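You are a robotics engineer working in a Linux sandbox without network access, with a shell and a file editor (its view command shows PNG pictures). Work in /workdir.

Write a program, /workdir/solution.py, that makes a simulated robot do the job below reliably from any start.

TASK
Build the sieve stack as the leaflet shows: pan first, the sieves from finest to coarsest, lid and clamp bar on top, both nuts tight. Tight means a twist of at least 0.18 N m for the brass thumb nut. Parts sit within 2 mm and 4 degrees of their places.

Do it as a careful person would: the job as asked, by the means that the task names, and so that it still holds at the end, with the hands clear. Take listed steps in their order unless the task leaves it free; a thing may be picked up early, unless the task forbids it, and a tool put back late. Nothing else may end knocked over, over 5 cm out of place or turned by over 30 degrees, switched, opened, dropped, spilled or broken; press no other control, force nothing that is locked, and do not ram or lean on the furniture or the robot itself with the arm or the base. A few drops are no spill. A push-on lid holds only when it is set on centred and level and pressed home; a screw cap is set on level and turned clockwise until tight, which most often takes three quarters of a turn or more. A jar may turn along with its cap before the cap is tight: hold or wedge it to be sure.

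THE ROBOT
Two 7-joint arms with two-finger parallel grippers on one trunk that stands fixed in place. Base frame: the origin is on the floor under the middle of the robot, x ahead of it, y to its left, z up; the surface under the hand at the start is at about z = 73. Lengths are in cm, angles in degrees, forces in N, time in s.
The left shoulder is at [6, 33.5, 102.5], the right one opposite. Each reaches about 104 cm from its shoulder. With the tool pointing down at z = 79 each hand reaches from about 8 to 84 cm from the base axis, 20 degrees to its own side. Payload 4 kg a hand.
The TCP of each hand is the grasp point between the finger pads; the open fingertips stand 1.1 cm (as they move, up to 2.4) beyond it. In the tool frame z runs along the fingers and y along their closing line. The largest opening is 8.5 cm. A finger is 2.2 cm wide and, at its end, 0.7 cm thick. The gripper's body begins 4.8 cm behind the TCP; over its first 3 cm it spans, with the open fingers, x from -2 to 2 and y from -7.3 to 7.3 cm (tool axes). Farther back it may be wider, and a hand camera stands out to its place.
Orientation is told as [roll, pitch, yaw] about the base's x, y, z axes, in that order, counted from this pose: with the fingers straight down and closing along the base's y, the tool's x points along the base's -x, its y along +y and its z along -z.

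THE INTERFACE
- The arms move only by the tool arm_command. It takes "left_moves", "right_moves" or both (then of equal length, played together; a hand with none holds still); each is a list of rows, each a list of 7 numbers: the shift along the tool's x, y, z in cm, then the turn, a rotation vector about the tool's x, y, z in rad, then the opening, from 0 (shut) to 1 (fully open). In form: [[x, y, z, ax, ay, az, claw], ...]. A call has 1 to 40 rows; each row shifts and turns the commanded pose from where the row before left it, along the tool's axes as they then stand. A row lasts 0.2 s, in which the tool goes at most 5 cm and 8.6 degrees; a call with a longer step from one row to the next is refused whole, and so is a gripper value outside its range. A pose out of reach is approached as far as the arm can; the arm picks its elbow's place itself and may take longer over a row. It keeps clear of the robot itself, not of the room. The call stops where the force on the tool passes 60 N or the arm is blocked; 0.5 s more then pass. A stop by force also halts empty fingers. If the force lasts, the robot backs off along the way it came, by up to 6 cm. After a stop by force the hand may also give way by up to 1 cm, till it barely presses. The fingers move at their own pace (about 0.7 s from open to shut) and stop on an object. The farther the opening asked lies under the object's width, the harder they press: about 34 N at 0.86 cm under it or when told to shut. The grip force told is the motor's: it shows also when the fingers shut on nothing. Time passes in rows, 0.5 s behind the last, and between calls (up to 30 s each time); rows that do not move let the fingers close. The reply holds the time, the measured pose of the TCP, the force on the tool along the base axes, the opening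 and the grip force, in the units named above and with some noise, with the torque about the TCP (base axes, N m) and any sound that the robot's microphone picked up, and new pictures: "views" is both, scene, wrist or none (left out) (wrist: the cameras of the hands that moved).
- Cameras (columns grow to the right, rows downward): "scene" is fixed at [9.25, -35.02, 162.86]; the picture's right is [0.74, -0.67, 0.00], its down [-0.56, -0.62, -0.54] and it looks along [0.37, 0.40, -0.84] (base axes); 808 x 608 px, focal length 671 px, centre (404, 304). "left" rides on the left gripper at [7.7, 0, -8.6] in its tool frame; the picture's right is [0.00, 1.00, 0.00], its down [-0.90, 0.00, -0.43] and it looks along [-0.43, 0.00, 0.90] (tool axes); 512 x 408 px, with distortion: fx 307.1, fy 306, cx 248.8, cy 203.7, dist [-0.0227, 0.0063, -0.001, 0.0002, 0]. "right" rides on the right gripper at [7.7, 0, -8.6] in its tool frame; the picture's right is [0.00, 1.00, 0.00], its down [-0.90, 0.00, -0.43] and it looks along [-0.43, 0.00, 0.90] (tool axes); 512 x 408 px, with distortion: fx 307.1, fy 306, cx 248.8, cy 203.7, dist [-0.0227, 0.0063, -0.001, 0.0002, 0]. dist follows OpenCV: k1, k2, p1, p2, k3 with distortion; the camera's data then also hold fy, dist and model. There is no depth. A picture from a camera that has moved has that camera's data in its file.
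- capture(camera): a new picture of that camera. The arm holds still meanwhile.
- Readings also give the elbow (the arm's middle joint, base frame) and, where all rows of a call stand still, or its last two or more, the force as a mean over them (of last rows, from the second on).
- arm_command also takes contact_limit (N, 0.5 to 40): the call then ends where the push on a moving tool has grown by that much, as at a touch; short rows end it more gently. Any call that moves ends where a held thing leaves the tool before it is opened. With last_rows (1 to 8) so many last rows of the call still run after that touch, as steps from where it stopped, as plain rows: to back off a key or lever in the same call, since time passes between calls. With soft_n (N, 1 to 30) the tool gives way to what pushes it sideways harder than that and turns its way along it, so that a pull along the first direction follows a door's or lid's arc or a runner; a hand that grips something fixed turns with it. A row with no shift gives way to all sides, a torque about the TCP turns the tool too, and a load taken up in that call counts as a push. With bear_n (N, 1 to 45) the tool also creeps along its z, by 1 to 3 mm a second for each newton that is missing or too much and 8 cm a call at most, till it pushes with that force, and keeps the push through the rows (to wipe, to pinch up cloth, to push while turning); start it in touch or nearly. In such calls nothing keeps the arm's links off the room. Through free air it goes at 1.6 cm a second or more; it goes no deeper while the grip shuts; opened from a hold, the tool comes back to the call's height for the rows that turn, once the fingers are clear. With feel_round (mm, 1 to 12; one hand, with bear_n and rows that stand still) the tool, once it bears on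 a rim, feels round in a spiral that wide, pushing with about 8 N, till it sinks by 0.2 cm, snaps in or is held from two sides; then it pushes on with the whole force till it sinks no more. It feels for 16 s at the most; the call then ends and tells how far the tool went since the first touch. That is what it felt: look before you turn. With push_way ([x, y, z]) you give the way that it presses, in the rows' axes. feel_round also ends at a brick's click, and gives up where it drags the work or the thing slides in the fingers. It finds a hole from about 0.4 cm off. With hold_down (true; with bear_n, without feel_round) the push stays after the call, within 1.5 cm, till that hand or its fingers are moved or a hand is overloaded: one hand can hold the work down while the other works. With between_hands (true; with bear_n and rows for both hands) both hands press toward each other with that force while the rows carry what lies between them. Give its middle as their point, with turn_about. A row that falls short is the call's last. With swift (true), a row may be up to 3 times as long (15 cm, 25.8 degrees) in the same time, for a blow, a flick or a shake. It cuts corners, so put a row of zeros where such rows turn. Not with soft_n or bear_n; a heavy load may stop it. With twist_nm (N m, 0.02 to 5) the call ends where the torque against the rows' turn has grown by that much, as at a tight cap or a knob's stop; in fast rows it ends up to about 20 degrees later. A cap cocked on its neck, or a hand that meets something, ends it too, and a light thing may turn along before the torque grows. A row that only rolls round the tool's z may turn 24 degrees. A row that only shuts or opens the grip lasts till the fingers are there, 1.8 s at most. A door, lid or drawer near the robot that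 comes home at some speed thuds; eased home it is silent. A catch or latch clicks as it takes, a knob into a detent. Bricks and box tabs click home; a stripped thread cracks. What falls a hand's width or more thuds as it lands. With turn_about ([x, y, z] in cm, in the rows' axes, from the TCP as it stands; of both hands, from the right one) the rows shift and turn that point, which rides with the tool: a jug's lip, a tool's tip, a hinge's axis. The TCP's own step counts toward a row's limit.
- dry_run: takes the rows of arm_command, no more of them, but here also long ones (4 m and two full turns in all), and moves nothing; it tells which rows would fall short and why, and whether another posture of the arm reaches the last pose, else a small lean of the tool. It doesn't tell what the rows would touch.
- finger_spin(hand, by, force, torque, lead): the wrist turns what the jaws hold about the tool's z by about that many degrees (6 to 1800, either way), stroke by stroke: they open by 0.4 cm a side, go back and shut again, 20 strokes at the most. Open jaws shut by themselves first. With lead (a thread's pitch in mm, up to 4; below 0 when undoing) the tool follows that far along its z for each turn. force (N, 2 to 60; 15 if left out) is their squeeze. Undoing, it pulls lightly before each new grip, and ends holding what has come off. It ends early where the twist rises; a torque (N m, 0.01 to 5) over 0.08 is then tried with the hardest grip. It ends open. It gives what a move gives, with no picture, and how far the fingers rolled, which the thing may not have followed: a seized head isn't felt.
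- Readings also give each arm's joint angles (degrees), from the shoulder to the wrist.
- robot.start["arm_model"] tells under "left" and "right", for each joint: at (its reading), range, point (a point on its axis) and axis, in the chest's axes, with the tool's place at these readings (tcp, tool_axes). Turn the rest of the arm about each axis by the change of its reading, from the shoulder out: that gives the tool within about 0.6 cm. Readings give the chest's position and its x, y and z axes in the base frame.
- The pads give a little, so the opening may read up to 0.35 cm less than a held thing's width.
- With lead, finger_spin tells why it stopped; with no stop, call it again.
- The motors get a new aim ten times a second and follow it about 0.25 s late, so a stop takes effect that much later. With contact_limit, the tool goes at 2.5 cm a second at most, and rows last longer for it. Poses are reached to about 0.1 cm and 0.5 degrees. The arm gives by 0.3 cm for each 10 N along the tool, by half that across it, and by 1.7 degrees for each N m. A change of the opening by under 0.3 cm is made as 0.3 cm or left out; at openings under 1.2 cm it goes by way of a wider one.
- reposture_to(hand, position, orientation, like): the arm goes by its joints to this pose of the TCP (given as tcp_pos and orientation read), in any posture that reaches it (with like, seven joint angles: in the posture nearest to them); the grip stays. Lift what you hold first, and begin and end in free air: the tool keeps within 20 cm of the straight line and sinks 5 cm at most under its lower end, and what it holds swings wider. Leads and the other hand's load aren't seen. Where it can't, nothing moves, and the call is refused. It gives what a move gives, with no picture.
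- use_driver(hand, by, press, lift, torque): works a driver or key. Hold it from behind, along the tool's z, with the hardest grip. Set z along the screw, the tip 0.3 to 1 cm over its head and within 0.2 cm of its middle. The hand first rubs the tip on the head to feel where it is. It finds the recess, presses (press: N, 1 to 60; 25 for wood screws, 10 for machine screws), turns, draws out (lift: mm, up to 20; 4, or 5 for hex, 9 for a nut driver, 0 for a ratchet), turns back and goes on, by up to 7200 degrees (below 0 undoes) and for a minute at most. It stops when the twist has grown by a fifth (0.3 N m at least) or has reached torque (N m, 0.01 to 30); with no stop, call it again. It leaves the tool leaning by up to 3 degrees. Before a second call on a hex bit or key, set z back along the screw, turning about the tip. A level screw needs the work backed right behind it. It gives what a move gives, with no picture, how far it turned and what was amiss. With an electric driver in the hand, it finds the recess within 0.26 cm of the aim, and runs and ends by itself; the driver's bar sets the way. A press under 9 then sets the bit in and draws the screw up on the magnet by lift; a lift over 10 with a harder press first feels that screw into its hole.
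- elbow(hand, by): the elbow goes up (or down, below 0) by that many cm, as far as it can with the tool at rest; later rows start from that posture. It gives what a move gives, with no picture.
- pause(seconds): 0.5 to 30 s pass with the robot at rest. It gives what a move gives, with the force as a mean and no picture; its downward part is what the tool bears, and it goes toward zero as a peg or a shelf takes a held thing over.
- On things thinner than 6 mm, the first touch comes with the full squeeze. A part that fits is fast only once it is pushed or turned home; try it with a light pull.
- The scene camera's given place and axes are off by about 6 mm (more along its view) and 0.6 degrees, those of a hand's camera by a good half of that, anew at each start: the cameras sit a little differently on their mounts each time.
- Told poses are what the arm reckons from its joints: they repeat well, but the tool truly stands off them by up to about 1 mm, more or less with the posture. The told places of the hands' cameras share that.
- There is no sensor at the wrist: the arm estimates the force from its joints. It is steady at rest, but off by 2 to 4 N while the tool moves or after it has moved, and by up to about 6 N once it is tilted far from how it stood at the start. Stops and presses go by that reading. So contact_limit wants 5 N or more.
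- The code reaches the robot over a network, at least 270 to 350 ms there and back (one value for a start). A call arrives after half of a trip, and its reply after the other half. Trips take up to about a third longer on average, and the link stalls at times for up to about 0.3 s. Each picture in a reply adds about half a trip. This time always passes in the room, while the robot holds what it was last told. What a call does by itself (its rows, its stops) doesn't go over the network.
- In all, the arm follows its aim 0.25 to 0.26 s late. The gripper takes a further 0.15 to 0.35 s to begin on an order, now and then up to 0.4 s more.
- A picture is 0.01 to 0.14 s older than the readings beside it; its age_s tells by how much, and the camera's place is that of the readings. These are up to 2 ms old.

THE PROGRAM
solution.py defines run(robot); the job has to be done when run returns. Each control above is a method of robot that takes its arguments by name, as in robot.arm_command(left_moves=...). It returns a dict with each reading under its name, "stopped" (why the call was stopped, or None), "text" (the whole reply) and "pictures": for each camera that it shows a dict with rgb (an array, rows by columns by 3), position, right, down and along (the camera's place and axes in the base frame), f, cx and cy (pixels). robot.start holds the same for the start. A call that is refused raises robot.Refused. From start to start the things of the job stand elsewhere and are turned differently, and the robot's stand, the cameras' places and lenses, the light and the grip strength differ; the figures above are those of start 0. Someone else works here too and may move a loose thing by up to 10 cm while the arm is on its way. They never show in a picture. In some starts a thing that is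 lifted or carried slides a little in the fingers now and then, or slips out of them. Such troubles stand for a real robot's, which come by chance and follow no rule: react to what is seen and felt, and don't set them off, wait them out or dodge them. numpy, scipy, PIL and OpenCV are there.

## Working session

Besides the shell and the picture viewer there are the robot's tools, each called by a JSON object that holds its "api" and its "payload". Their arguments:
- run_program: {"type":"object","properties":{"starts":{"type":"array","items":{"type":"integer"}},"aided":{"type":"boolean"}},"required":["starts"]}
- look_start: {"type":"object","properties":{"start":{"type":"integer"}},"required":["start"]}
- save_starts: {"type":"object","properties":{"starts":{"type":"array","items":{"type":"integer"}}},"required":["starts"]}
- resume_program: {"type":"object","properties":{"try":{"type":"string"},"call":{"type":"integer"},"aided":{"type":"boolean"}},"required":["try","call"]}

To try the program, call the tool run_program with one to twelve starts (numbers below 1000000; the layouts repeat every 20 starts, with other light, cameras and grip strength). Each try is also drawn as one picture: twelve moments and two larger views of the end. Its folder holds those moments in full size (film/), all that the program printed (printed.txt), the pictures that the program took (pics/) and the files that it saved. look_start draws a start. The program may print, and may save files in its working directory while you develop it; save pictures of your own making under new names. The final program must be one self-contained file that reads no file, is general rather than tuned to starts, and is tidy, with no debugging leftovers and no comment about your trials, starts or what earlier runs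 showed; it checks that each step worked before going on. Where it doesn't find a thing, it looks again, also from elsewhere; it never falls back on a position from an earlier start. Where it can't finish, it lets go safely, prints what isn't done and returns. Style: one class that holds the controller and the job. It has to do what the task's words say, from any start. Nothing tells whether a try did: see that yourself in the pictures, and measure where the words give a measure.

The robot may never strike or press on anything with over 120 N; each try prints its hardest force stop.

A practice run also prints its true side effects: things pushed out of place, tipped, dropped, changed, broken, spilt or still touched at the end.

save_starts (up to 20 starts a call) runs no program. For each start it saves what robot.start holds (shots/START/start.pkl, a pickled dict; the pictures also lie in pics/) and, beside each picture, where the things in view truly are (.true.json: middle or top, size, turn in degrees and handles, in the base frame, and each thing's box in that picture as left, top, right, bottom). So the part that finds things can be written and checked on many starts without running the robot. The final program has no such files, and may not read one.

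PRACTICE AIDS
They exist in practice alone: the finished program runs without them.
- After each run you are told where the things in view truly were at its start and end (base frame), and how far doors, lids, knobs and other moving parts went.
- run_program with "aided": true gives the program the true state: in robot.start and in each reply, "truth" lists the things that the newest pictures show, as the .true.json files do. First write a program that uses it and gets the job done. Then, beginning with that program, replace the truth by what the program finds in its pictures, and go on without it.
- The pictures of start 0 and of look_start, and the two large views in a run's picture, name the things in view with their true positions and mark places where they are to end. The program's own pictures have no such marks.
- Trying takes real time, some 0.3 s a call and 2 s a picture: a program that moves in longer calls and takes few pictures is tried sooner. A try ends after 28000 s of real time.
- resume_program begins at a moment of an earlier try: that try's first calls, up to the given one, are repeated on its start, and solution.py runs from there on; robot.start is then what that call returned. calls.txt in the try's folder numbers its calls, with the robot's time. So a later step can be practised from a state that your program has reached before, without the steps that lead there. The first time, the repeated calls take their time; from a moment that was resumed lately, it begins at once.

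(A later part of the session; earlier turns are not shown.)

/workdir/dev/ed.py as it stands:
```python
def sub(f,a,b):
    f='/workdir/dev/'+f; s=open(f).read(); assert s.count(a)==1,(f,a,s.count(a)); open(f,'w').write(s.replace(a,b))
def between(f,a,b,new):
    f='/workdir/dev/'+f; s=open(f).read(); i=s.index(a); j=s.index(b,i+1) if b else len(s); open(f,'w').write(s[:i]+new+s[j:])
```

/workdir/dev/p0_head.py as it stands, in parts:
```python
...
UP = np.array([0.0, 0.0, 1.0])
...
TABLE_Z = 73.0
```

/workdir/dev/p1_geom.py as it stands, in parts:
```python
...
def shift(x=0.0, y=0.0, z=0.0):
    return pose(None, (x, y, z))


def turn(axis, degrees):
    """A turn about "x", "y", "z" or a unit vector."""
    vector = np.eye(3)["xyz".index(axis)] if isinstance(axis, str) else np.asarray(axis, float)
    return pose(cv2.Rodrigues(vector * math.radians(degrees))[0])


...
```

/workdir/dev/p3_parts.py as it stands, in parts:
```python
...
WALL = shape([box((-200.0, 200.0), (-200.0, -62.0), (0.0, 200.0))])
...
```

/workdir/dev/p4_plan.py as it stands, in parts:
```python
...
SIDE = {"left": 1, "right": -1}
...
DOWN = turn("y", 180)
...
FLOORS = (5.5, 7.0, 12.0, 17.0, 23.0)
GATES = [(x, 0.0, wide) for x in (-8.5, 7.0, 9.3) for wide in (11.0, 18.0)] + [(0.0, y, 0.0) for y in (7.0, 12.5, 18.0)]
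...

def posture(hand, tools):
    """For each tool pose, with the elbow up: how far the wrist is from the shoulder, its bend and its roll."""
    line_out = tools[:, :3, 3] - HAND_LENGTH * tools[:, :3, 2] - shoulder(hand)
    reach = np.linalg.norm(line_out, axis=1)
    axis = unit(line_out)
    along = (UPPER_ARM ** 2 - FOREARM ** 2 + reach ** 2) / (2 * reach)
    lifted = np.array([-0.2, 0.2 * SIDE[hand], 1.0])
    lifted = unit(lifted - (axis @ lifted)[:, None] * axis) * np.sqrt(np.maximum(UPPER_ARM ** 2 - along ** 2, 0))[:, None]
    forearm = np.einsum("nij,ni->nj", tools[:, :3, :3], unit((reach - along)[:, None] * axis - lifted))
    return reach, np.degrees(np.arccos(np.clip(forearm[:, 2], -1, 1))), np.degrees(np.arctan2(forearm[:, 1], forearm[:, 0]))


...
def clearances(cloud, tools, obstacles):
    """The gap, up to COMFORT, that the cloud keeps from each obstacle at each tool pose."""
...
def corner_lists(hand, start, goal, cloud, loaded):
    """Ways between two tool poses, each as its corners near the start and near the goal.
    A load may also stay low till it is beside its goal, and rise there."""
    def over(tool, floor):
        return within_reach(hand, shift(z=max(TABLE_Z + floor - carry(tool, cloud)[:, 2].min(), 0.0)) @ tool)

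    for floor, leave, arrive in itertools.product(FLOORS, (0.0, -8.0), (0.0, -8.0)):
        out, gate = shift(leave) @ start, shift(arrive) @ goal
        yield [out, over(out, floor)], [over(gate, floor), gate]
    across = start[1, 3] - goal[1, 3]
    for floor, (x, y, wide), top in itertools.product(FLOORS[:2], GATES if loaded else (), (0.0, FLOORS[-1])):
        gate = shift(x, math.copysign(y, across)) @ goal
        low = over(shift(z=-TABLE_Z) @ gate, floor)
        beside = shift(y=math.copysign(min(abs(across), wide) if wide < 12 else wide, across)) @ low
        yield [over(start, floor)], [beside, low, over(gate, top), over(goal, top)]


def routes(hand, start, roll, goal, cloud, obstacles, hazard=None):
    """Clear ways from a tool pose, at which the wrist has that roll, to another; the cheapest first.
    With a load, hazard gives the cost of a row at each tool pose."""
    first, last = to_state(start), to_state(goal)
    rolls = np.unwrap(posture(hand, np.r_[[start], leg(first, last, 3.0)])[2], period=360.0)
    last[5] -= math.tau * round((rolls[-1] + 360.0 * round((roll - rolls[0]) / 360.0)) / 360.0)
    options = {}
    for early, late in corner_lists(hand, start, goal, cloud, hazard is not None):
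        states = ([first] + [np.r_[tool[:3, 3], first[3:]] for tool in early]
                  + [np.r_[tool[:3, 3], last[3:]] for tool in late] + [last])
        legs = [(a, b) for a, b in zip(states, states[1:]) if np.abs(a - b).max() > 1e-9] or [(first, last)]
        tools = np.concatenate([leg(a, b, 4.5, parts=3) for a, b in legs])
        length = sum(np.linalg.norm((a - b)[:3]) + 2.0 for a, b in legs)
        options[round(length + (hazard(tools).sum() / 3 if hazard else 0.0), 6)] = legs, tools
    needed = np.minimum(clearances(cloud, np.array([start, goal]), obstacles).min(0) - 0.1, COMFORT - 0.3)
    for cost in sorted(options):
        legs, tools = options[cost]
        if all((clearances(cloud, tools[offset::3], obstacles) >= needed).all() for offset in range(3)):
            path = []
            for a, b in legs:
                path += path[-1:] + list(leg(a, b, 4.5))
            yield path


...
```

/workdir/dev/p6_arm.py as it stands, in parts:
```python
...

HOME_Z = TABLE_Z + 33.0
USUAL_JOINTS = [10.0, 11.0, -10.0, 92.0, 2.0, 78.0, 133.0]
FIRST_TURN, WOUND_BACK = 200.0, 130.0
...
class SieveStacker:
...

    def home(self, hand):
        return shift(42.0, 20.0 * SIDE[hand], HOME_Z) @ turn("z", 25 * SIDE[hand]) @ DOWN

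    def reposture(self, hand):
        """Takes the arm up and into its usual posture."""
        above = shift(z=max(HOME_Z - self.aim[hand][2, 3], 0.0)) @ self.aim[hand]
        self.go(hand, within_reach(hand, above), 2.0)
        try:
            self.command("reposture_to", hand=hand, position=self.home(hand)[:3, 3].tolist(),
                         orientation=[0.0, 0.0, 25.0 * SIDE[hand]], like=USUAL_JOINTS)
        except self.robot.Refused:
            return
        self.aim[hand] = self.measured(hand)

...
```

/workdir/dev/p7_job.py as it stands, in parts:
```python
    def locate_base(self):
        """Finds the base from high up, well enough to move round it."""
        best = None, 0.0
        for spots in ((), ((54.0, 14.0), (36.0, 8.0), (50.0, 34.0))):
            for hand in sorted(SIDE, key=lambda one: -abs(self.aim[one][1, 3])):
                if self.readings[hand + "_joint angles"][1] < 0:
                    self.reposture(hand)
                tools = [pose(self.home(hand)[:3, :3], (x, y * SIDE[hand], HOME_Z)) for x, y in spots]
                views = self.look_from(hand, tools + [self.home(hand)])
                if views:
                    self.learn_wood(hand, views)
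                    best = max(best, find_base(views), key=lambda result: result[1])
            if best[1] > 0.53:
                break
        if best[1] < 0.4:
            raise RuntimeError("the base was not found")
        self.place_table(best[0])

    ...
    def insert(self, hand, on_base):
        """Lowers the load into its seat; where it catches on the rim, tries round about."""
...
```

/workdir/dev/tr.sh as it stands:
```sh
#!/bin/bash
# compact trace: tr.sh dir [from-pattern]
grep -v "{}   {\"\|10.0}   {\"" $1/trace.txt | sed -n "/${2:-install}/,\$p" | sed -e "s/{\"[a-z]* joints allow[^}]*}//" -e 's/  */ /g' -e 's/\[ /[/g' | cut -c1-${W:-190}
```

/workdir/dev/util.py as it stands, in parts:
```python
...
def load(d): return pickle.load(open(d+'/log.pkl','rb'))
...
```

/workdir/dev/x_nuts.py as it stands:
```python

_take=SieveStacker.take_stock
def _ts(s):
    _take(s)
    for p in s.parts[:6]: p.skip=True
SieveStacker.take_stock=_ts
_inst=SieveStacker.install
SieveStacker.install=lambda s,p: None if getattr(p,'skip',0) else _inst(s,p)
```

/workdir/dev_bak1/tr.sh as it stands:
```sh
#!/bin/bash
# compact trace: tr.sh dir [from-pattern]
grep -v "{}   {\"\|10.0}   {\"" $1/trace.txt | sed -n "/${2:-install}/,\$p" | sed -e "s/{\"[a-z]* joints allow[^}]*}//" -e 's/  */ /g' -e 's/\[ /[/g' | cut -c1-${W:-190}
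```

```bash
cd /workdir && python3 - <<'E'
import sys; sys.path.insert(0,'dev')
from ed import *
between('p4_plan.py','    across = start[1, 3] - goal[1, 3]','def routes(','''    halt = home(hand)[:3, 3] + 4.0 * UP
    yield [over(start, FLOORS[-1]), shift(*halt)], [shift(*halt), over(goal, FLOORS[-1])]
    side = math.copysign(1.0, start[1, 3] - goal[1, 3])
    for floor, gate, top in itertools.product(FLOORS[:2], GATES if loaded else (), (0.0, FLOORS[-1])):
        spots = [shift(x, side * y) @ goal for x, y in gate]
        lows = [over(shift(z=-TABLE_Z) @ spot, floor) for spot in spots]
        yield [over(start, floor)], lows + [over(spots[-1], top), over(goal, top)]


''')
between('p4_plan.py','GATES = ','\n\n','''GATES = [[(x, y), (x, 0.0)] for x in (-8.5, 7.0, 9.3) for y in (0.0, 11.0, 18.0)] + [[(0.0, y)] for y in (7.0, 12.5, 18.0)]
HOME_Z = TABLE_Z + 33.0''')
sub('p4_plan.py','''def posture(''','''def home(hand):
    return shift(42.0, 20.0 * SIDE[hand], HOME_Z) @ turn("z", 25 * SIDE[hand]) @ DOWN


def posture(''')
sub('p6_arm.py','HOME_Z = TABLE_Z + 33.0\n','')
between('p6_arm.py','    def home(','    def reposture','')
for f in ('p6_arm.py','p7_job.py'):
    s=open('dev/'+f).read().replace('self.home(','home('); open('dev/'+f,'w').write(s)
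sub('p4_plan.py','''        if all((clearances(cloud, tools[offset::3], obstacles) >= needed).all() for offset in range(3)):''','''        if all((clearances(cloud, tools[offset::3], obstacles) >= needed).all() for offset in range(3)):''')
E
python3 dev/t15.py 0 2 4 14; dev/build.sh dev/harness.py dev/x_nuts.py
```

```text
0 pan c1 n15 h64 -6,-22 0s | fin c0 n16 h277 13,15 0s | fin c0 n13 h191 -8,-0 0s | med c0 n18 h121 9,-0 0s | coa c0 n16 h227 0,13 0s | lid c0 n18 h240 -0,-12 0s | cla c1 n13 h249 13,-2 0s | lef c1 n9 h40 16,26 0s | rig c9 n25 h132 16,-35 0s
2 pan c1 n15 h131 -3,-37 0s | fin c0 n13 h68 9,-0 0s | fin c0 n21 h270 0,-18 0s | med c0 n18 h125 9,0 0s | coa c0 n18 h141 9,0 0s | lid c1 n16 h255 6,-15 0s | cla c2 n11 h205 11,-0 0s | lef c0 n10 h167 -0,6 0s | rig c0 n14 h172 0,-19 0s
4 pan c1 n15 h64 -6,-16 0s | fin c0 n18 h219 -8,-0 0s | fin c0 n22 h320 -0,-18 0s | med c0 n14 h250 -6,13 0s | coa c0 n19 h164 9,-0 0s | lid c0 n18 h240 -0,-12 0s | cla c3 n12 h232 14,-2 0s | lef c0 n15 h177 -0,19 0s | rig c6 n18 h96 4,-37 0s
14 pan c1 n11 h97 -5,-15 0s | fin c3 n24 h310 15,17 0s | fin c1 n19 h504 8,-20 0s | med c0 n13 h239 -6,9 0s | coa c0 n17 h418 -8,-0 STRAIN 0s | lid c1 n21 h258 -0,-12 0s | cla c1 n15 h293 13,0 0s | lef c2 n10 h47 16,29 0s | rig c3 n16 h232 0,-24 0s
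```

{"api": "run_program", "payload": {"starts": [8,18,3], "aided": true}}

```text
start 8: the program ran to its end; ended at 452 s after 203 calls; force stops 0; side effects: none; picture: runs/013_start8/film.png
truly, at the start (base frame, cm): bottom pan middle [46.6, -11.7, 75.7], turned 63.0 degrees; finest sieve middle [62.0, 25.0, 75.7], turned -86.0 degrees; fine sieve middle [50.6, -31.8, 75.7], turned 22.0 degrees; medium sieve middle [47.6, 37.5, 75.7], turned -58.0 degrees; coarse sieve middle [45.3, 20.6, 75.7], turned 4.0 degrees; sieve lid middle [61.9, -16.8, 75.2], turned -73.0 degrees; clamp bar middle [68.1, 5.9, 74.6], turned -70.0 degrees; brass thumb nut middle [66.8, 37.9, 75.0], turned -31.0 degrees; brass thumb nut middle [63.3, -31.6, 75.0], turned 90.0 degrees; grader base middle [53.5, 4.0, 83.9], turned -90.0 degrees; sieves board middle [56.5, 4.0, 73.5], turned -90.0 degrees
truly, at the end (base frame, cm): bottom pan middle [46.6, -11.7, 75.7], turned 63.0 degrees; finest sieve middle [62.0, 25.0, 75.7], turned -86.0 degrees; fine sieve middle [50.6, -31.8, 75.7], turned 22.0 degrees; medium sieve middle [47.6, 37.5, 75.7], turned -58.0 degrees; coarse sieve middle [45.3, 20.6, 75.7], turned 4.0 degrees; sieve lid middle [61.9, -16.8, 75.2], turned -73.0 degrees; clamp bar middle [57.0, 5.4, 92.1], turned -115.0 degrees; brass thumb nut middle [63.3, -31.6, 75.0], turned 90.0 degrees; grader base middle [57.0, 5.4, 83.9], turned -115.0 degrees
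Stopped: the left nut was not found.
Not done: pan, finest sieve, fine sieve, medium sieve, coarse sieve, lid, left nut, right nut.

start 18: the program ran to its end; ended at 675 s after 270 calls; force stops 0; side effects: none; picture: runs/013_start18/film.png
truly, at the start (base frame, cm): bottom pan middle [50.5, -23.5, 75.7], turned -90.0 degrees; finest sieve middle [45.8, 30.6, 75.6], turned -176.0 degrees; fine sieve middle [46.7, -35.2, 75.7], turned 85.0 degrees; medium sieve middle [60.3, 31.1, 75.5], turned -75.0 degrees; coarse sieve middle [47.6, 12.2, 75.7], turned 4.0 degrees; sieve lid middle [59.2, -41.4, 75.2], turned 124.0 degrees; clamp bar middle [67.5, -3.8, 74.6], turned -117.0 degrees; brass thumb nut middle [59.8, 19.6, 75.0], turned 79.0 degrees; brass thumb nut middle [69.8, -22.7, 74.5], turned 154.0 degrees; grader base middle [53.5, -6.0, 83.9], turned -90.0 degrees; sieves board middle [56.5, -6.0, 73.5], turned -90.0 degrees
truly, at the end (base frame, cm): bottom pan middle [50.5, -23.5, 75.7], turned -90.0 degrees; finest sieve middle [45.8, 30.9, 75.5], turned -177.0 degrees; fine sieve middle [46.7, -35.2, 75.7], turned 85.0 degrees; medium sieve middle [60.3, 31.3, 75.5], turned -75.0 degrees; coarse sieve middle [47.6, 12.2, 75.7], turned 4.0 degrees; sieve lid middle [59.2, -41.4, 75.2], turned 124.0 degrees; clamp bar middle [52.2, -6.7, 92.1], turned -102.0 degrees; brass thumb nut middle [53.4, -0.4, 93.7], turned 34.0 degrees; brass thumb nut middle [50.8, -13.0, 93.7], turned 170.0 degrees; grader base middle [52.1, -6.7, 83.9], turned -101.0 degrees
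Not done: pan, finest sieve, fine sieve, medium sieve, coarse sieve, lid.

start 3: the program ran to its end; ended at 455 s after 217 calls; force stops 0; side effects: none; picture: runs/013_start3/film.png
truly, at the start (base frame, cm): bottom pan middle [50.5, -20.0, 75.7], turned -87.0 degrees; finest sieve middle [71.1, 19.3, 75.7], turned -76.0 degrees; fine sieve middle [54.5, -34.0, 75.7], turned -26.0 degrees; medium sieve middle [63.3, 37.1, 75.3], turned -19.0 degrees; coarse sieve middle [56.6, 17.6, 75.7], turned 92.0 degrees; sieve lid middle [63.4, -21.1, 75.2], turned -108.0 degrees; clamp bar middle [71.3, -4.6, 74.6], turned -113.0 degrees; brass thumb nut middle [59.9, 25.2, 75.0], turned -169.0 degrees; brass thumb nut middle [72.1, -27.6, 75.0], turned 161.0 degrees; grader base middle [58.5, -1.0, 83.9], turned -90.0 degrees; sieves board middle [61.5, -1.0, 73.5], turned -90.0 degrees
truly, at the end (base frame, cm): bottom pan middle [50.5, -20.0, 75.7], turned -87.0 degrees; finest sieve middle [71.1, 19.3, 75.7], turned -76.0 degrees; fine sieve middle [54.5, -34.0, 75.7], turned -26.0 degrees; medium sieve middle [63.3, 37.1, 75.3], turned -19.0 degrees; coarse sieve middle [56.6, 17.6, 75.7], turned 92.0 degrees; sieve lid middle [63.4, -21.1, 75.2], turned -108.0 degrees; clamp bar middle [61.6, 0.2, 92.1], turned -112.0 degrees; brass thumb nut middle [63.9, 6.1, 94.0], turned -30.0 degrees; grader base middle [61.5, 0.2, 83.9], turned -112.0 degrees
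Stopped: the left nut was not found.
Not done: pan, finest sieve, fine sieve, medium sieve, coarse sieve, lid, left nut, right nut.
```

```bash
cd /workdir; for s in 3; do echo == $s; W=200 dev/tr.sh runs/013_start$s "start_thread" | grep -v "plan\|track\|find" | head -40; done
```

```text
== 3
 83 159 start_thread left nut left
 84 159 > arm_command {'bear_n': 6.0} F [-1.5, 3.7, 6.5] Tz -0.04 w 3.02 p [58.51, 5.45, 95.89] yaw -119.5 q7 -72.4
 85 161 > arm_command {'bear_n': 6.0} F [-7.4, 1.0, 5.1] Tz 0.0 w 3.02 p [58.51, 5.38, 95.82] yaw 40.3 q7 107.3
 85 167 release_at left nut left
 87 171 follow_base True 0.59/0.59(1) [58.43 -1.01] yaw 0.2 true [([58.5, -1.0], -90.0)]
 91 177 follow_base True 0.68/0.68(1) [58.43 -1.03] yaw 0.2 true [([58.5, -1.0], -90.0)]
 91 177 release_at True 0.51 0.55 at [-0.19 6.3 20.38] tilt 1.9 | true [0. 6.4 20.4] tilt 0 err [-0.19 -0.1 -0.02]
 91 177 screw_down left nut left
 98 190 > arm_command {'bear_n': 6.0, 'twist_nm': 0.3} F [-0.7, 0.7, 7.1] Tz -0.14 w 2.95 p [58.35, 5.33, 96.02] yaw 32.5 q7 114.0
 103 210 > arm_command {'bear_n': 6.0, 'twist_nm': 0.3} STOP row 12 (left) torque grew by the amount asked; the commanded F [0.1, 1.2, 1.2] Tz 0.12 w 2.99 p [58.4, 5.37, 95.54] yaw 25.3 q7 126.3
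 104 222 > arm_command {'bear_n': 12.0, 'hold_down': True} F [-2.3, 0.9, 11.7] Tz 0.0 w 2.99 p [58.39, 5.38, 95.54] yaw 22.3 q7 129.0
 105 224 > pause {'seconds': 0.5} F [1.2, -0.2, -0.2] Tz 0.1 w 4.46 p [42.15, -35.01, 100.09] yaw -89.7 q7 77.6
 107 226 > pause {'seconds': 0.5} F [1.2, -0.2, -0.2] Tz 0.13 w 4.46 p [42.17, -35.01, 100.09] yaw -89.7 q7 77.6
 107 228 bears_twist False
 111 236 release_at left nut left
 113 240 follow_base True 0.62/0.62(1) [58.7 -0.96] yaw 0.3 true [([58.6, -1.0], -90.0)]
 117 250 follow_base True 0.67/0.67(1) [58.62 -1.06] yaw 0.5 true [([58.6, -1.0], -90.0)]
 117 250 release_at True 0.45 0.47 at [-0.02 6.47 19.71] tilt 2.6 | true [0. 6.4 20.2] tilt 0 err [-0.02 0.07 -0.49]
 117 250 screw_down left nut left
 124 264 > arm_command {'bear_n': 12.0, 'twist_nm': 0.3} F [-1.3, 2.5, 13.1] Tz -0.13 w 2.99 p [58.57, 5.51, 95.36] yaw 107.7 q7 55.0
 125 273 > arm_command {'bear_n': 12.0, 'twist_nm': 0.3} F [1.8, 1.5, 11.3] Tz -0.1 w 2.99 p [58.57, 5.51, 95.36] yaw 102.9 q7 59.2
 130 284 > arm_command {'bear_n': 12.0, 'twist_nm': 0.3} F [-4.3, 2.0, 12.3] Tz 0.07 w 2.99 p [58.6, 5.47, 95.47] yaw 96.9 q7 65.1
 131 296 > arm_command {'bear_n': 12.0, 'twist_nm': 0.3} F [-4.9, 1.7, 12.4] Tz 0.05 w 2.99 p [58.61, 5.48, 95.46] yaw 92.1 q7 69.4
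 135 305 release_at left nut left
 137 309 follow_base False 0.09/0.12(31) [58.62 -1.06] yaw 0.5 true [([61.5, 0.2], -112.0)]
 141 320 follow_base False 0.11/0.12(31) [58.62 -1.06] yaw 0.5 true [([61.5, 0.2], -112.0)]
 141 320 search left nut
 163 357 release_at False 0.16 0.17 at [2.79 40.4 2.29] tilt 59.2 | true [2.4 5.9 20. ] tilt 0 err [0.39 34.5 -17.71]
 163 357 pick_up left nut
 169 368 search left nut
 173 377 pick_up left nut
 177 385 search left nut
 181 392 pick_up left nut
 185 400 search left nut
 189 407 pick_up left nut
 193 415 search left nut
 215 450 withdraw 
 217 454 end wall 850
```

```bash
cd /workdir && for s in 18; do echo == $s; W=200 dev/tr.sh runs/013_start$s "start_thread" | grep -v "plan\|track\|find" | head -42; done
```

```text
== 18
 84 171 start_thread left nut left
 85 171 > arm_command {'bear_n': 6.0} F [-2.5, -1.6, 6.8] Tz 0.14 w 3.0 p [53.51, 0.43, 96.34] yaw -134.9 q7 -59.4
 86 172 > arm_command {'bear_n': 6.0} F [-5.3, -0.4, 4.9] Tz 0.21 w 2.96 p [53.42, 0.4, 96.25] yaw 25.1 q7 118.1
 86 179 release_at left nut left
 88 183 follow_base True 0.75/0.75(1) [53.44 -6.08] yaw 0.1 true [([53.5, -6.0], -90.0)]
 88 183 release_at True 0.57 0.61 at [-0.03 6.39 20.5 ] tilt 0.0 | true [0. 6.4 20.4] tilt 0 err [-0.03 -0.01 0.1 ]
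 88 183 screw_down left nut left
 95 197 > arm_command {'bear_n': 6.0, 'twist_nm': 0.3} F [0.4, -0.3, 5.8] Tz 0.12 w 3.0 p [53.39, 0.34, 96.17] yaw 30.0 q7 110.0
 100 215 > arm_command {'bear_n': 6.0, 'twist_nm': 0.3} F [-1.5, 1.4, 6.8] Tz 0.1 w 3.0 p [53.42, 0.39, 96.03] yaw 10.0 q7 135.5
 105 232 > arm_command {'bear_n': 6.0, 'twist_nm': 0.3} F [-1.5, 2.4, 5.5] Tz 0.06 w 3.0 p [53.45, 0.38, 95.92] yaw 15.5 q7 132.0
 110 249 > arm_command {'bear_n': 6.0, 'twist_nm': 0.3} F [-1.7, -2.4, 3.9] Tz 0.17 w 3.04 p [53.35, 0.38, 95.92] yaw 17.2 q7 129.4
 115 266 > arm_command {'bear_n': 6.0, 'twist_nm': 0.3} F [-2.1, 0.4, 5.7] Tz 0.05 w 2.96 p [53.46, 0.37, 95.77] yaw 16.2 q7 131.7
 120 285 > arm_command {'bear_n': 6.0, 'twist_nm': 0.3} F [-0.9, 1.5, 5.8] Tz 0.07 w 3.0 p [53.44, 0.37, 95.38] yaw 18.0 q7 129.5
 125 304 > arm_command {'bear_n': 6.0, 'twist_nm': 0.3} F [-1.2, -0.8, 5.4] Tz 0.16 w 3.04 p [53.38, 0.37, 95.24] yaw 17.4 q7 131.4
 129 327 release_at left nut left
 131 332 follow_base True 0.70/0.70(1) [53.41 -6.05] yaw -0.3 true [([53.5, -6.0], -90.0)]
 131 332 release_at True 0.64 0.64 at [0.08 6.4 19.7 ] tilt 0.0 | true [0.1 6.4 19.8] tilt 0 err [-0.02 -0. -0.1 ]
 131 332 screw_down left nut left
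 138 342 > arm_command {'bear_n': 12.0, 'twist_nm': 0.3} STOP row 17 (left) torque grew by the amount asked; the commanded F [-0.2, 0.9, -1.0] Tz 0.16 w 2.96 p [53.62, 0.5, 95.5] yaw -137.9 q7 -49.3
 139 348 > arm_command {'bear_n': 12.0, 'hold_down': True} F [-4.8, 1.8, 12.5] Tz 0.47 w 2.96 p [53.62, 0.5, 95.5] yaw -140.5 q7 -47.0
 140 349 > pause {'seconds': 0.5} F [0.1, 0.6, 0.7] Tz -0.03 w 4.52 p [42.04, -39.86, 99.96] yaw -89.9 q7 101.8
 142 352 > pause {'seconds': 0.5} F [0.3, 0.8, 0.7] Tz -0.06 w 4.52 p [42.06, -39.86, 99.96] yaw -89.9 q7 101.8
 142 354 bears_twist False
 147 359 > arm_command {'bear_n': 12.0, 'twist_nm': 0.3} STOP row 9 (left) torque grew by the amount asked; the commanded F [0.4, 0.1, -1.2] Tz -0.05 w 2.96 p [53.54, 0.36, 94.87] yaw -91.2 q7 -92.6
 148 363 > arm_command {'bear_n': 12.0, 'hold_down': True} F [-3.3, -0.4, 11.9] Tz 0.41 w 2.96 p [53.55, 0.36, 94.86] yaw -93.2 q7 -90.7
 149 364 > pause {'seconds': 0.5} F [0.6, 1.0, 0.9] Tz -0.06 w 4.52 p [42.05, -39.86, 99.96] yaw -89.9 q7 101.8
 151 367 > pause {'seconds': 0.5} F [0.6, 0.9, 1.1] Tz -0.08 w 4.52 p [42.07, -39.86, 99.95] yaw -89.9 q7 101.8
 151 368 bears_twist True
 151 368 release_at left nut left
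 153 372 follow_base True 0.72/0.72(1) [53.44 -6.04] yaw -0.4 true [([53.5, -6.0], -90.0)]
 153 372 release_at True 0.64 0.64 at [0.09 6.41 19.7 ] tilt 0.0 | true [0.1 6.4 19.7] tilt 0 err [-0.01 0.01 0. ]
 153 372 install right nut
 153 372 pick_up right nut
 165 399 check_grip True w3.00 sc 0.51/0.46 grip [-0.62 -0. 2.99] lean 29.8 at [16.38 -16.78 4.53] tilt 23.7 | true [16.4 -16.7 4.5] tilt 23 err [-0.02 -0.08 0.03]
 165 399 set_aside right nut right
 167 403 check_grip True w3.00 sc 0.42/0.46 grip [-0.61 0. 3. ] lean 29.6 at [10.33 -22.51 3.08] tilt 14.9 | true [10.3 -22.4 3.1] tilt 15 err [0.03 -0.11 -0.02]
 169 404 > arm_command {'contact_limit': 7.0} STOP row 10 (right) force on the tool changed by as much as was a F [0.5, -0.7, 0.1] Tz 0.1 w 2.96 p [63.49, -28.32, 77.25] yaw 149.7 q7 -11.2
 169 407 check_grip True w2.96 sc 0.52/0.49 grip [-0.72 0. 2.94] lean 29.4 at [10.23 -22.5 1.21] tilt 14.5 | true [10.3 -22.5 1.2] tilt 6 err [-0.07 -0. 0.01]
 169 407 lower height -0.14
 171 410 search right nut
 175 418 pick_up right nut
 181 430 search right nut
```

```bash
cd /workdir && cat > dev/calls.py <<'E'
import pickle,sys,numpy as np
log=pickle.load(open(sys.argv[1]+'/log.pkl','rb'))
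for i in range(int(sys.argv[2]),int(sys.argv[3])+1):
    n,t,k,r=log[i]
    if n=='dry_run': continue
    h=k.get('hand') or ('left' if 'left_moves' in k else 'right' if 'right_moves' in k else h)
    rows=np.array(k.get(h+'_moves',[[0]*7]))
    print(i,'%.0f'%r['time_s'],n[:5],len(rows),'d',rows[:,:3].sum(0).round(2),'rz %.0f'%np.degrees(rows[:,5].sum()),'o%.1f'%(rows[-1,6]*8.5),','.join('%s=%s'%(a[:4],b) for a,b in k.items() if 'moves' not in a and a not in('hand','views')),'|',r[h+'_tcp_pos'],r[h+'_orientation'],r[h+'_force'],r[h+'_wrist_torque'][2],'w',r[h+'_width'],'g',r[h+'_grip_force'],'q',r[h+'_joint angles'][6],(r['stopped'] or '')[11:60])
E
python3 dev/calls.py runs/013_start3 93 136 | sed -e 's/  */ /g' -e 's/\[ /[/g' -e 's/arm_c//'
```

```text
93 183  25 d [0.1 3.15 1.36] rz -180 o5.0 | [58.44, 5.35, 102.2] [0.0, 0.0, -119.5] [0.5, 0.6, -0.2] -0.09 w 5.0 g 0.0 q -77.9 
94 185  1 d [0. 0. 0.] rz 0 o4.0 | [58.44, 5.36, 102.18] [0.0, 0.0, -119.5] [0.3, 0.6, -0.2] -0.09 w 4.0 g 0.0 q -77.9 
95 186  3 d [0. 0. 0.] rz -52 o4.0 | [58.4, 5.31, 102.18] [0.2, 0.0, -67.4] [0.6, 0.8, -0.7] -0.07 w 4.0 g 0.1 q -122.3 
96 189  8 d [0.05 0.01 6.07] rz 0 o4.0 | [58.35, 5.38, 96.09] [0.1, 0.1, -67.6] [-0.4, 0.6, 0.3] -0.04 w 4.0 g 0.0 q -119.5 
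97 190  1 d [0. 0. 0.] rz 0 o0.0 | [58.44, 5.56, 96.15] [0.3, 0.1, -67.6] [0.8, 2.0, 0.5] -0.1 w 2.99 g 43.6 q -119.4 
98 201  12 d [0. 0. 0.] rz 260 o0.0 bear=6.0,twis=0.3 | [58.35, 5.33, 96.02] [-0.1, -0.2, 32.5] [-0.7, 0.7, 7.1] -0.14 w 2.95 g 43.4 q 114.0 
99 203  1 d [0. 0. 0.] rz 0 o4.0 | [58.35, 5.33, 96.03] [-0.1, -0.2, 32.5] [0.9, 0.5, -0.9] -0.17 w 4.0 g 0.0 q 114.0 
100 207  11 d [0. 0. 0.] rz -244 o4.0 | [58.37, 5.47, 95.55] [0.2, 0.2, -83.1] [-0.2, 0.8, -0.2] -0.16 w 3.96 g 0.1 q -98.8 
101 208  1 d [0.01 0.06 -0.2 ] rz 0 o4.0 | [58.39, 5.47, 95.66] [-0.4, 0.2, -83.4] [0.0, -0.1, 0.1] -0.04 w 3.96 g 0.0 q -98.8 
102 210  1 d [0. 0. 0.] rz 0 o0.0 | [58.47, 5.48, 95.68] [-0.2, 0.2, -83.4] [3.0, 0.1, 0.4] -0.06 w 2.99 g 44.3 q -98.8 
103 222  12 d [0. 0. 0.] rz 260 o0.0 bear=6.0,twis=0.3 | [58.4, 5.37, 95.54] [-0.1, -0.1, 25.3] [0.1, 1.2, 1.2] 0.12 w 2.99 g 43.9 q 126.3 row 12 (left hand): the torque grew by the amount
104 224  4 d [0. 0. 0.] rz 3 o0.0 bear=12.0,hold=True | [58.39, 5.38, 95.54] [-0.2, -0.4, 22.3] [-2.3, 0.9, 11.7] 0.0 w 2.99 g 43.7 q 129.0 
105 225 pause 1 d [0 0 0] rz 0 o0.0 seco=0.5 | [58.39, 5.38, 95.54] [-0.2, -0.4, 22.3] [-2.2, 1.0, 11.5] 0.0 w 2.99 g 44.1 q 129.0 
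106 226  1 d [0. 0. 0.] rz 0 o4.0 | [58.4, 5.38, 94.93] [-0.3, 0.1, 22.3] [-0.5, 0.7, 3.0] -0.09 w 4.0 g 0.4 q 129.2 
107 228 pause 1 d [0 0 0] rz 0 o0.0 seco=0.5 | [58.4, 5.39, 94.93] [-0.4, 0.1, 22.3] [-0.5, 0.8, 2.8] -0.08 w 4.0 g 0.1 q 129.3 
108 229  1 d [0. 0. 0.] rz 0 o4.0 | [58.4, 5.39, 94.93] [-0.4, 0.1, 22.3] [-0.5, 0.8, 2.9] -0.11 w 4.0 g 0.0 q 129.3 
109 234  12 d [0. 0. 0.] rz -259 o4.0 | [58.17, 5.02, 94.92] [0.1, -0.3, -78.9] [-4.9, -3.3, 3.5] -0.08 w 4.0 g 0.0 q -100.4 
110 235  2 d [0.14 0.14 -1.02] rz 0 o4.0 | [58.27, 5.32, 95.56] [-0.3, 0.3, -78.4] [-4.8, -0.6, -2.4] -0.04 w 4.0 g 0.1 q -101.4 
111 236  1 d [0. 0. 0.] rz 0 o0.0 | [58.26, 5.42, 95.6] [-0.1, 0.4, -78.1] [-4.6, 0.8, -1.7] 0.08 w 0.0 g 32.5 q -101.6 
112 238  1 d [0. 0. 0.] rz 0 o5.0 | [58.01, 5.11, 95.56] [-0.3, 0.4, -78.1] [-4.9, -1.5, 0.3] -0.14 w 5.04 g 0.1 q -101.9 
113 240  5 d [0. 0. -6.] rz 0 o5.0 | [58.55, 5.54, 101.72] [0.2, 0.5, -78.6] [0.0, 0.0, -0.4] -0.28 w 5.04 g 0.0 q -104.9 
115 245  16 d [-2.28 -3.42 -0.95] rz 102 o8.5 | [53.69, 5.64, 101.85] [-0.2, 20.3, 179.8] [-1.5, 0.2, 0.9] 0.02 w 8.53 g 0.1 q -12.9 
117 250  19 d [2.85 -2.64 -0.31] rz 123 o8.5 | [58.12, 4.38, 103.32] [-0.2, -19.7, 59.9] [0.0, 0.3, 0.4] -0.13 w 8.53 g 0.0 q 91.7 
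119 256  25 d [0.01 -0.63 1.22] rz -181 o5.0 | [58.68, 5.44, 102.32] [-0.1, 0.1, -119.6] [0.1, 0.8, 0.8] 0.27 w 5.04 g 0.0 q -67.7 
120 258  1 d [0. 0. 0.] rz 0 o4.0 | [58.71, 5.46, 102.27] [-0.1, 0.1, -119.7] [-0.1, 1.1, 0.1] 0.24 w 4.03 g 0.1 q -67.6 
121 260  3 d [0. 0. 0.] rz -62 o4.0 | [58.65, 5.44, 102.4] [0.3, 0.1, -57.0] [-0.7, 0.4, 0.5] 0.07 w 4.03 g 0.0 q -126.0 
122 263  9 d [-0.02 -0.08 6.89] rz 0 o4.0 | [58.59, 5.35, 95.45] [-0.2, 0.2, -57.1] [0.1, 0.3, 0.3] 0.14 w 4.03 g 0.1 q -122.0 
123 264  1 d [0. 0. 0.] rz 0 o0.0 | [58.63, 5.39, 95.47] [-0.3, -0.3, -57.0] [1.8, 0.5, 0.5] 0.06 w 2.99 g 44.1 q -121.6 
124 273  40 d [0. 0. 0.] rz 195 o0.0 bear=12.0,twis=0.3 | [58.57, 5.51, 95.36] [0.0, 0.3, 107.7] [-1.3, 2.5, 13.1] -0.13 w 2.99 g 43.3 q 55.0 
125 274  1 d [0. 0. 0.] rz 5 o0.0 bear=12.0,twis=0.3 | [58.57, 5.51, 95.36] [-0.1, 0.3, 102.9] [1.8, 1.5, 11.3] -0.1 w 2.99 g 43.3 q 59.2 
126 277  1 d [0. 0. 0.] rz 0 o4.0 | [58.56, 5.52, 95.29] [0.0, 0.3, 102.8] [1.1, -0.6, 1.0] -0.09 w 4.0 g 0.0 q 59.3 
127 281  9 d [0. 0. 0.] rz -189 o4.0 | [58.51, 5.37, 94.48] [0.0, -0.2, -67.9] [0.0, -0.3, -0.1] 0.05 w 4.0 g 0.0 q -110.6 
128 282  2 d [-0.03 0.1 -0.94] rz 0 o4.0 | [58.71, 5.42, 95.5] [0.0, -0.2, -68.0] [0.4, 0.6, 0.2] -0.2 w 4.0 g 0.1 q -111.1 
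129 284  1 d [0. 0. 0.] rz 0 o0.0 | [58.62, 5.36, 95.52] [-0.1, 0.3, -68.0] [-2.1, -0.4, -0.1] -0.15 w 2.99 g 44.0 q -111.5 
130 296  40 d [0. 0. 0.] rz 195 o0.0 bear=12.0,twis=0.3 | [58.6, 5.47, 95.47] [-0.1, 0.1, 96.9] [-4.3, 2.0, 12.3] 0.07 w 2.99 g 44.2 q 65.1 
131 297  1 d [0. 0. 0.] rz 5 o0.0 bear=12.0,twis=0.3 | [58.61, 5.48, 95.46] [0.0, 0.1, 92.1] [-4.9, 1.7, 12.4] 0.05 w 2.99 g 44.0 q 69.4 
132 299  1 d [0. 0. 0.] rz 0 o4.0 | [58.61, 5.48, 95.46] [0.0, 0.1, 92.1] [0.0, -0.7, 0.5] 0.04 w 4.0 g 0.0 q 69.4 
133 303  9 d [0. 0. 0.] rz -199 o4.0 | [58.46, 5.14, 94.83] [0.1, -0.1, -68.8] [-5.8, -1.3, 2.4] -0.12 w 4.18 g 0.1 q -110.8 
134 304  1 d [0.17 0.23 -0.59] rz 0 o4.0 | [58.5, 5.46, 95.06] [-0.4, 0.1, -68.1] [-4.5, -0.7, -2.0] -0.09 w 4.1 g 0.2 q -111.5 
135 305  1 d [0. 0. 0.] rz 0 o0.0 | [58.55, 5.65, 95.12] [-0.5, 0.5, -68.1] [-5.6, 1.6, -0.1] -0.02 w 0.0 g 23.2 q -111.6 
136 307  1 d [0. 0. 0.] rz 0 o5.0 | [58.35, 5.67, 95.06] [-0.6, 0.5, -67.6] [-4.4, 0.8, 0.2] 0.0 w 5.04 g 0.1 q -112.0 
```

```bash
cd /workdir && python3 dev/calls.py runs/013_start18 137 151 | sed -e 's/  */ /g' -e 's/\[ /[/g' -e 's/arm_c//'; grep -n "twist_nm.*STOP\|bears_twist\|follow_base\|hold_down\|start_thread" runs/013_start18/trace.txt | tail -12 | sed -e 's/  */ /g' | cut -c1-190;  W=170 dev/tr.sh runs/013_start8 "start_thread" | grep -v "plan\|track\|find" | head -14
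```

```text
137 342  1 d [0. 0. 0.] rz 0 o0.0 | [53.49, 0.49, 95.61] [0.0, -0.2, -58.4] [-2.3, -1.6, 0.3] 0.03 w 3.0 g 35.6 q -122.0 
138 348  40 d [0. 0. 0.] rz 195 o0.0 bear=12.0,twis=0.3 | [53.62, 0.5, 95.5] [0.3, -0.1, -137.9] [-0.2, 0.9, -1.0] 0.16 w 2.96 g 34.7 q -49.3 row 17 (left hand): the torque grew by the amount
139 349  4 d [0. 0. 0.] rz 3 o0.0 bear=12.0,hold=True | [53.62, 0.5, 95.5] [0.3, 0.0, -140.5] [-4.8, 1.8, 12.5] 0.47 w 2.96 g 34.8 q -47.0 
140 351 pause 1 d [0 0 0] rz 0 o0.0 seco=0.5 | [53.62, 0.5, 95.5] [0.4, 0.0, -140.6] [-4.8, 1.7, 12.4] 0.4 w 2.96 g 35.2 q -46.9 
141 352  1 d [0. 0. 0.] rz 0 o4.0 | [53.71, 0.51, 94.91] [0.7, 0.0, -140.6] [-2.1, 0.2, 4.6] 0.33 w 4.04 g 1.1 q -46.3 
142 354 pause 1 d [0 0 0] rz 0 o0.0 seco=0.5 | [53.7, 0.52, 94.91] [0.8, 0.0, -140.6] [-2.1, 0.2, 4.4] 0.32 w 4.04 g 0.6 q -46.3 
143 355  1 d [0. 0. 0.] rz 0 o4.0 | [53.7, 0.52, 94.91] [0.8, 0.0, -140.6] [-1.9, 0.2, 4.3] 0.33 w 4.04 g 0.5 q -46.3 
144 357  4 d [0. 0. 0.] rz -84 o4.0 | [53.48, 0.58, 94.61] [0.1, -0.1, -57.0] [-6.6, 2.9, -2.2] 0.04 w 4.08 g 2.5 q -123.4 
145 358  1 d [-0.02 -0.16 -0.72] rz 0 o4.0 | [53.52, 0.38, 95.44] [0.1, 0.1, -56.9] [-2.1, -1.6, -2.6] 0.19 w 4.0 g 0.0 q -124.3 
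146 359  1 d [0. 0. 0.] rz 0 o0.0 | [53.53, 0.4, 95.36] [0.1, 0.2, -56.8] [-1.7, 0.1, -4.2] 0.2 w 3.04 g 34.5 q -124.5 
147 363  40 d [0. 0. 0.] rz 195 o0.0 bear=12.0,twis=0.3 | [53.54, 0.36, 94.87] [0.0, 0.1, -91.2] [0.4, 0.1, -1.2] -0.05 w 2.96 g 34.9 q -92.6 row 9 (left hand): the torque grew by the amount 
148 364  4 d [0. 0. 0.] rz 3 o0.0 bear=12.0,hold=True | [53.55, 0.36, 94.86] [0.0, -0.2, -93.2] [-3.3, -0.4, 11.9] 0.41 w 2.96 g 34.5 q -90.7 
149 366 pause 1 d [0 0 0] rz 0 o0.0 seco=0.5 | [53.55, 0.36, 94.86] [0.0, -0.2, -93.4] [-3.0, -0.1, 11.8] 0.32 w 2.96 g 34.9 q -90.6 
150 367  1 d [0. 0. 0.] rz 0 o4.0 | [53.54, 0.35, 94.06] [0.0, -0.2, -93.4] [-0.6, -1.4, -2.5] 0.04 w 4.0 g 0.1 q -90.1 
151 368 pause 1 d [0 0 0] rz 0 o0.0 seco=0.5 | [53.55, 0.35, 94.06] [0.0, -0.1, -93.4] [-0.7, -1.3, -2.5] 0.05 w 4.0 g 0.1 q -90.1 
73: 153 372 follow_base True 0.72/0.72(1) [53.44 -6.04] yaw -0.4 true [([53.5, -6.0], -90.0)]
102: 197 460 follow_base True 0.75/0.75(1) [53.46 -6.09] yaw -0.2 true [([53.5, -6.0], -90.0)]
107: 199 464 start_thread right nut right
111: 203 476 follow_base True 0.70/0.70(1) [53.46 -6.04] yaw -0.2 true [([53.5, -6.0], -90.0)]
121: 245 625 > arm_command {'bear_n': 12.0, 'twist_nm': 0.3} STOP row 32 (right) torque grew by the amount asked; the commande F [0.5, -0.1, 0.1] Tz -0.13 w 3.04 p [53.59, -12.33, 95.23] yaw
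122: 246 633 > arm_command {'bear_n': 12.0, 'hold_down': True} F [-2.4, -3.2, 12.2] Tz 0.06 w 3.04 p [53.62, -12.32, 95.19] yaw -175.4 q7 -40.9
125: 249 638 bears_twist False
128: 255 650 follow_base True 0.24/0.62(31) [52.01 -6.82] yaw -11.4 true [([52.1, -6.7], -101.0)]
131: 262 661 > arm_command {'bear_n': 12.0, 'twist_nm': 0.3} STOP row 2 (right) torque grew by the amount asked; the commanded F [-2.1, 0.3, 0.8] Tz -0.15 w 2.96 p [50.78, -13.02, 95.54] yaw
132: 263 662 > arm_command {'bear_n': 12.0, 'hold_down': True} F [-3.2, -2.6, 12.9] Tz 0.48 w 2.96 p [50.8, -13.01, 95.52] yaw 3.1 q7 113.8
135: 266 668 bears_twist True
137: 268 671 follow_base True 0.69/0.69(1) [51.99 -6.79] yaw -11.5 true [([52.1, -6.7], -101.0)]
 82 160 start_thread left nut left
 83 160 > arm_command {'bear_n': 6.0} F [-0.4, 1.6, 5.5] Tz 0.19 w 3.04 p [53.52, 10.43, 96.36] yaw -120.5 q7 -78.9
 84 162 > arm_command {'bear_n': 6.0} F [-1.9, 0.4, 4.3] Tz -0.13 w 3.04 p [53.5, 10.42, 96.26] yaw 39.7 q7 98.5
 84 168 release_at left nut left
 86 172 follow_base True 0.72/0.72(1) [53.53 4.08] yaw -0.1 true [([53.5, 4.0], -90.0)]
 86 172 release_at True 0.62 0.65 at [-0.04 6.34 20.5 ] tilt 0.0 | true [0. 6.4 20.4] tilt 0 err [-0.04 -0.06 0.1 ]
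 86 172 screw_down left nut left
 93 185 > arm_command {'bear_n': 6.0, 'twist_nm': 0.3} F [-3.1, 0.0, 7.8] Tz -0.06 w 2.95 p [53.54, 10.41, 96.2] yaw 28.9 q7 118.5
 98 202 > arm_command {'bear_n': 6.0, 'twist_nm': 0.3} F [-1.4, 1.8, 6.8] Tz -0.02 w 2.95 p [53.51, 10.43, 96.17] yaw 17.4 q7 141.0
 103 222 > arm_command {'bear_n': 6.0, 'twist_nm': 0.3} F [-3.7, 0.8, 5.8] Tz 0.1 w 2.95 p [53.52, 10.41, 95.81] yaw 28.2 q7 131.1
 108 239 > arm_command {'bear_n': 6.0, 'twist_nm': 0.3} F [-3.5, 0.9, 4.3] Tz -0.13 w 3.01 p [53.54, 10.4, 95.67] yaw 29.2 q7 131.7
 113 256 > arm_command {'bear_n': 6.0, 'twist_nm': 0.3} STOP row 3 (left) torque grew by the amount asked; the commanded F [-0.9, 0.0, -1.3] Tz 0.08 w 3.04 p [53.59, 10.4
 114 260 > arm_command {'bear_n': 12.0, 'hold_down': True} F [-3.9, 0.9, 12.4] Tz 0.06 w 3.04 p [53.6, 10.49, 95.68] yaw -119.6 q7 -51.2
 115 261 > pause {'seconds': 0.5} F [-1.2, -0.8, 2.5] Tz 0.04 w 8.51 p [42.0, -29.87, 100.04] yaw -89.8 q7 67.9
```

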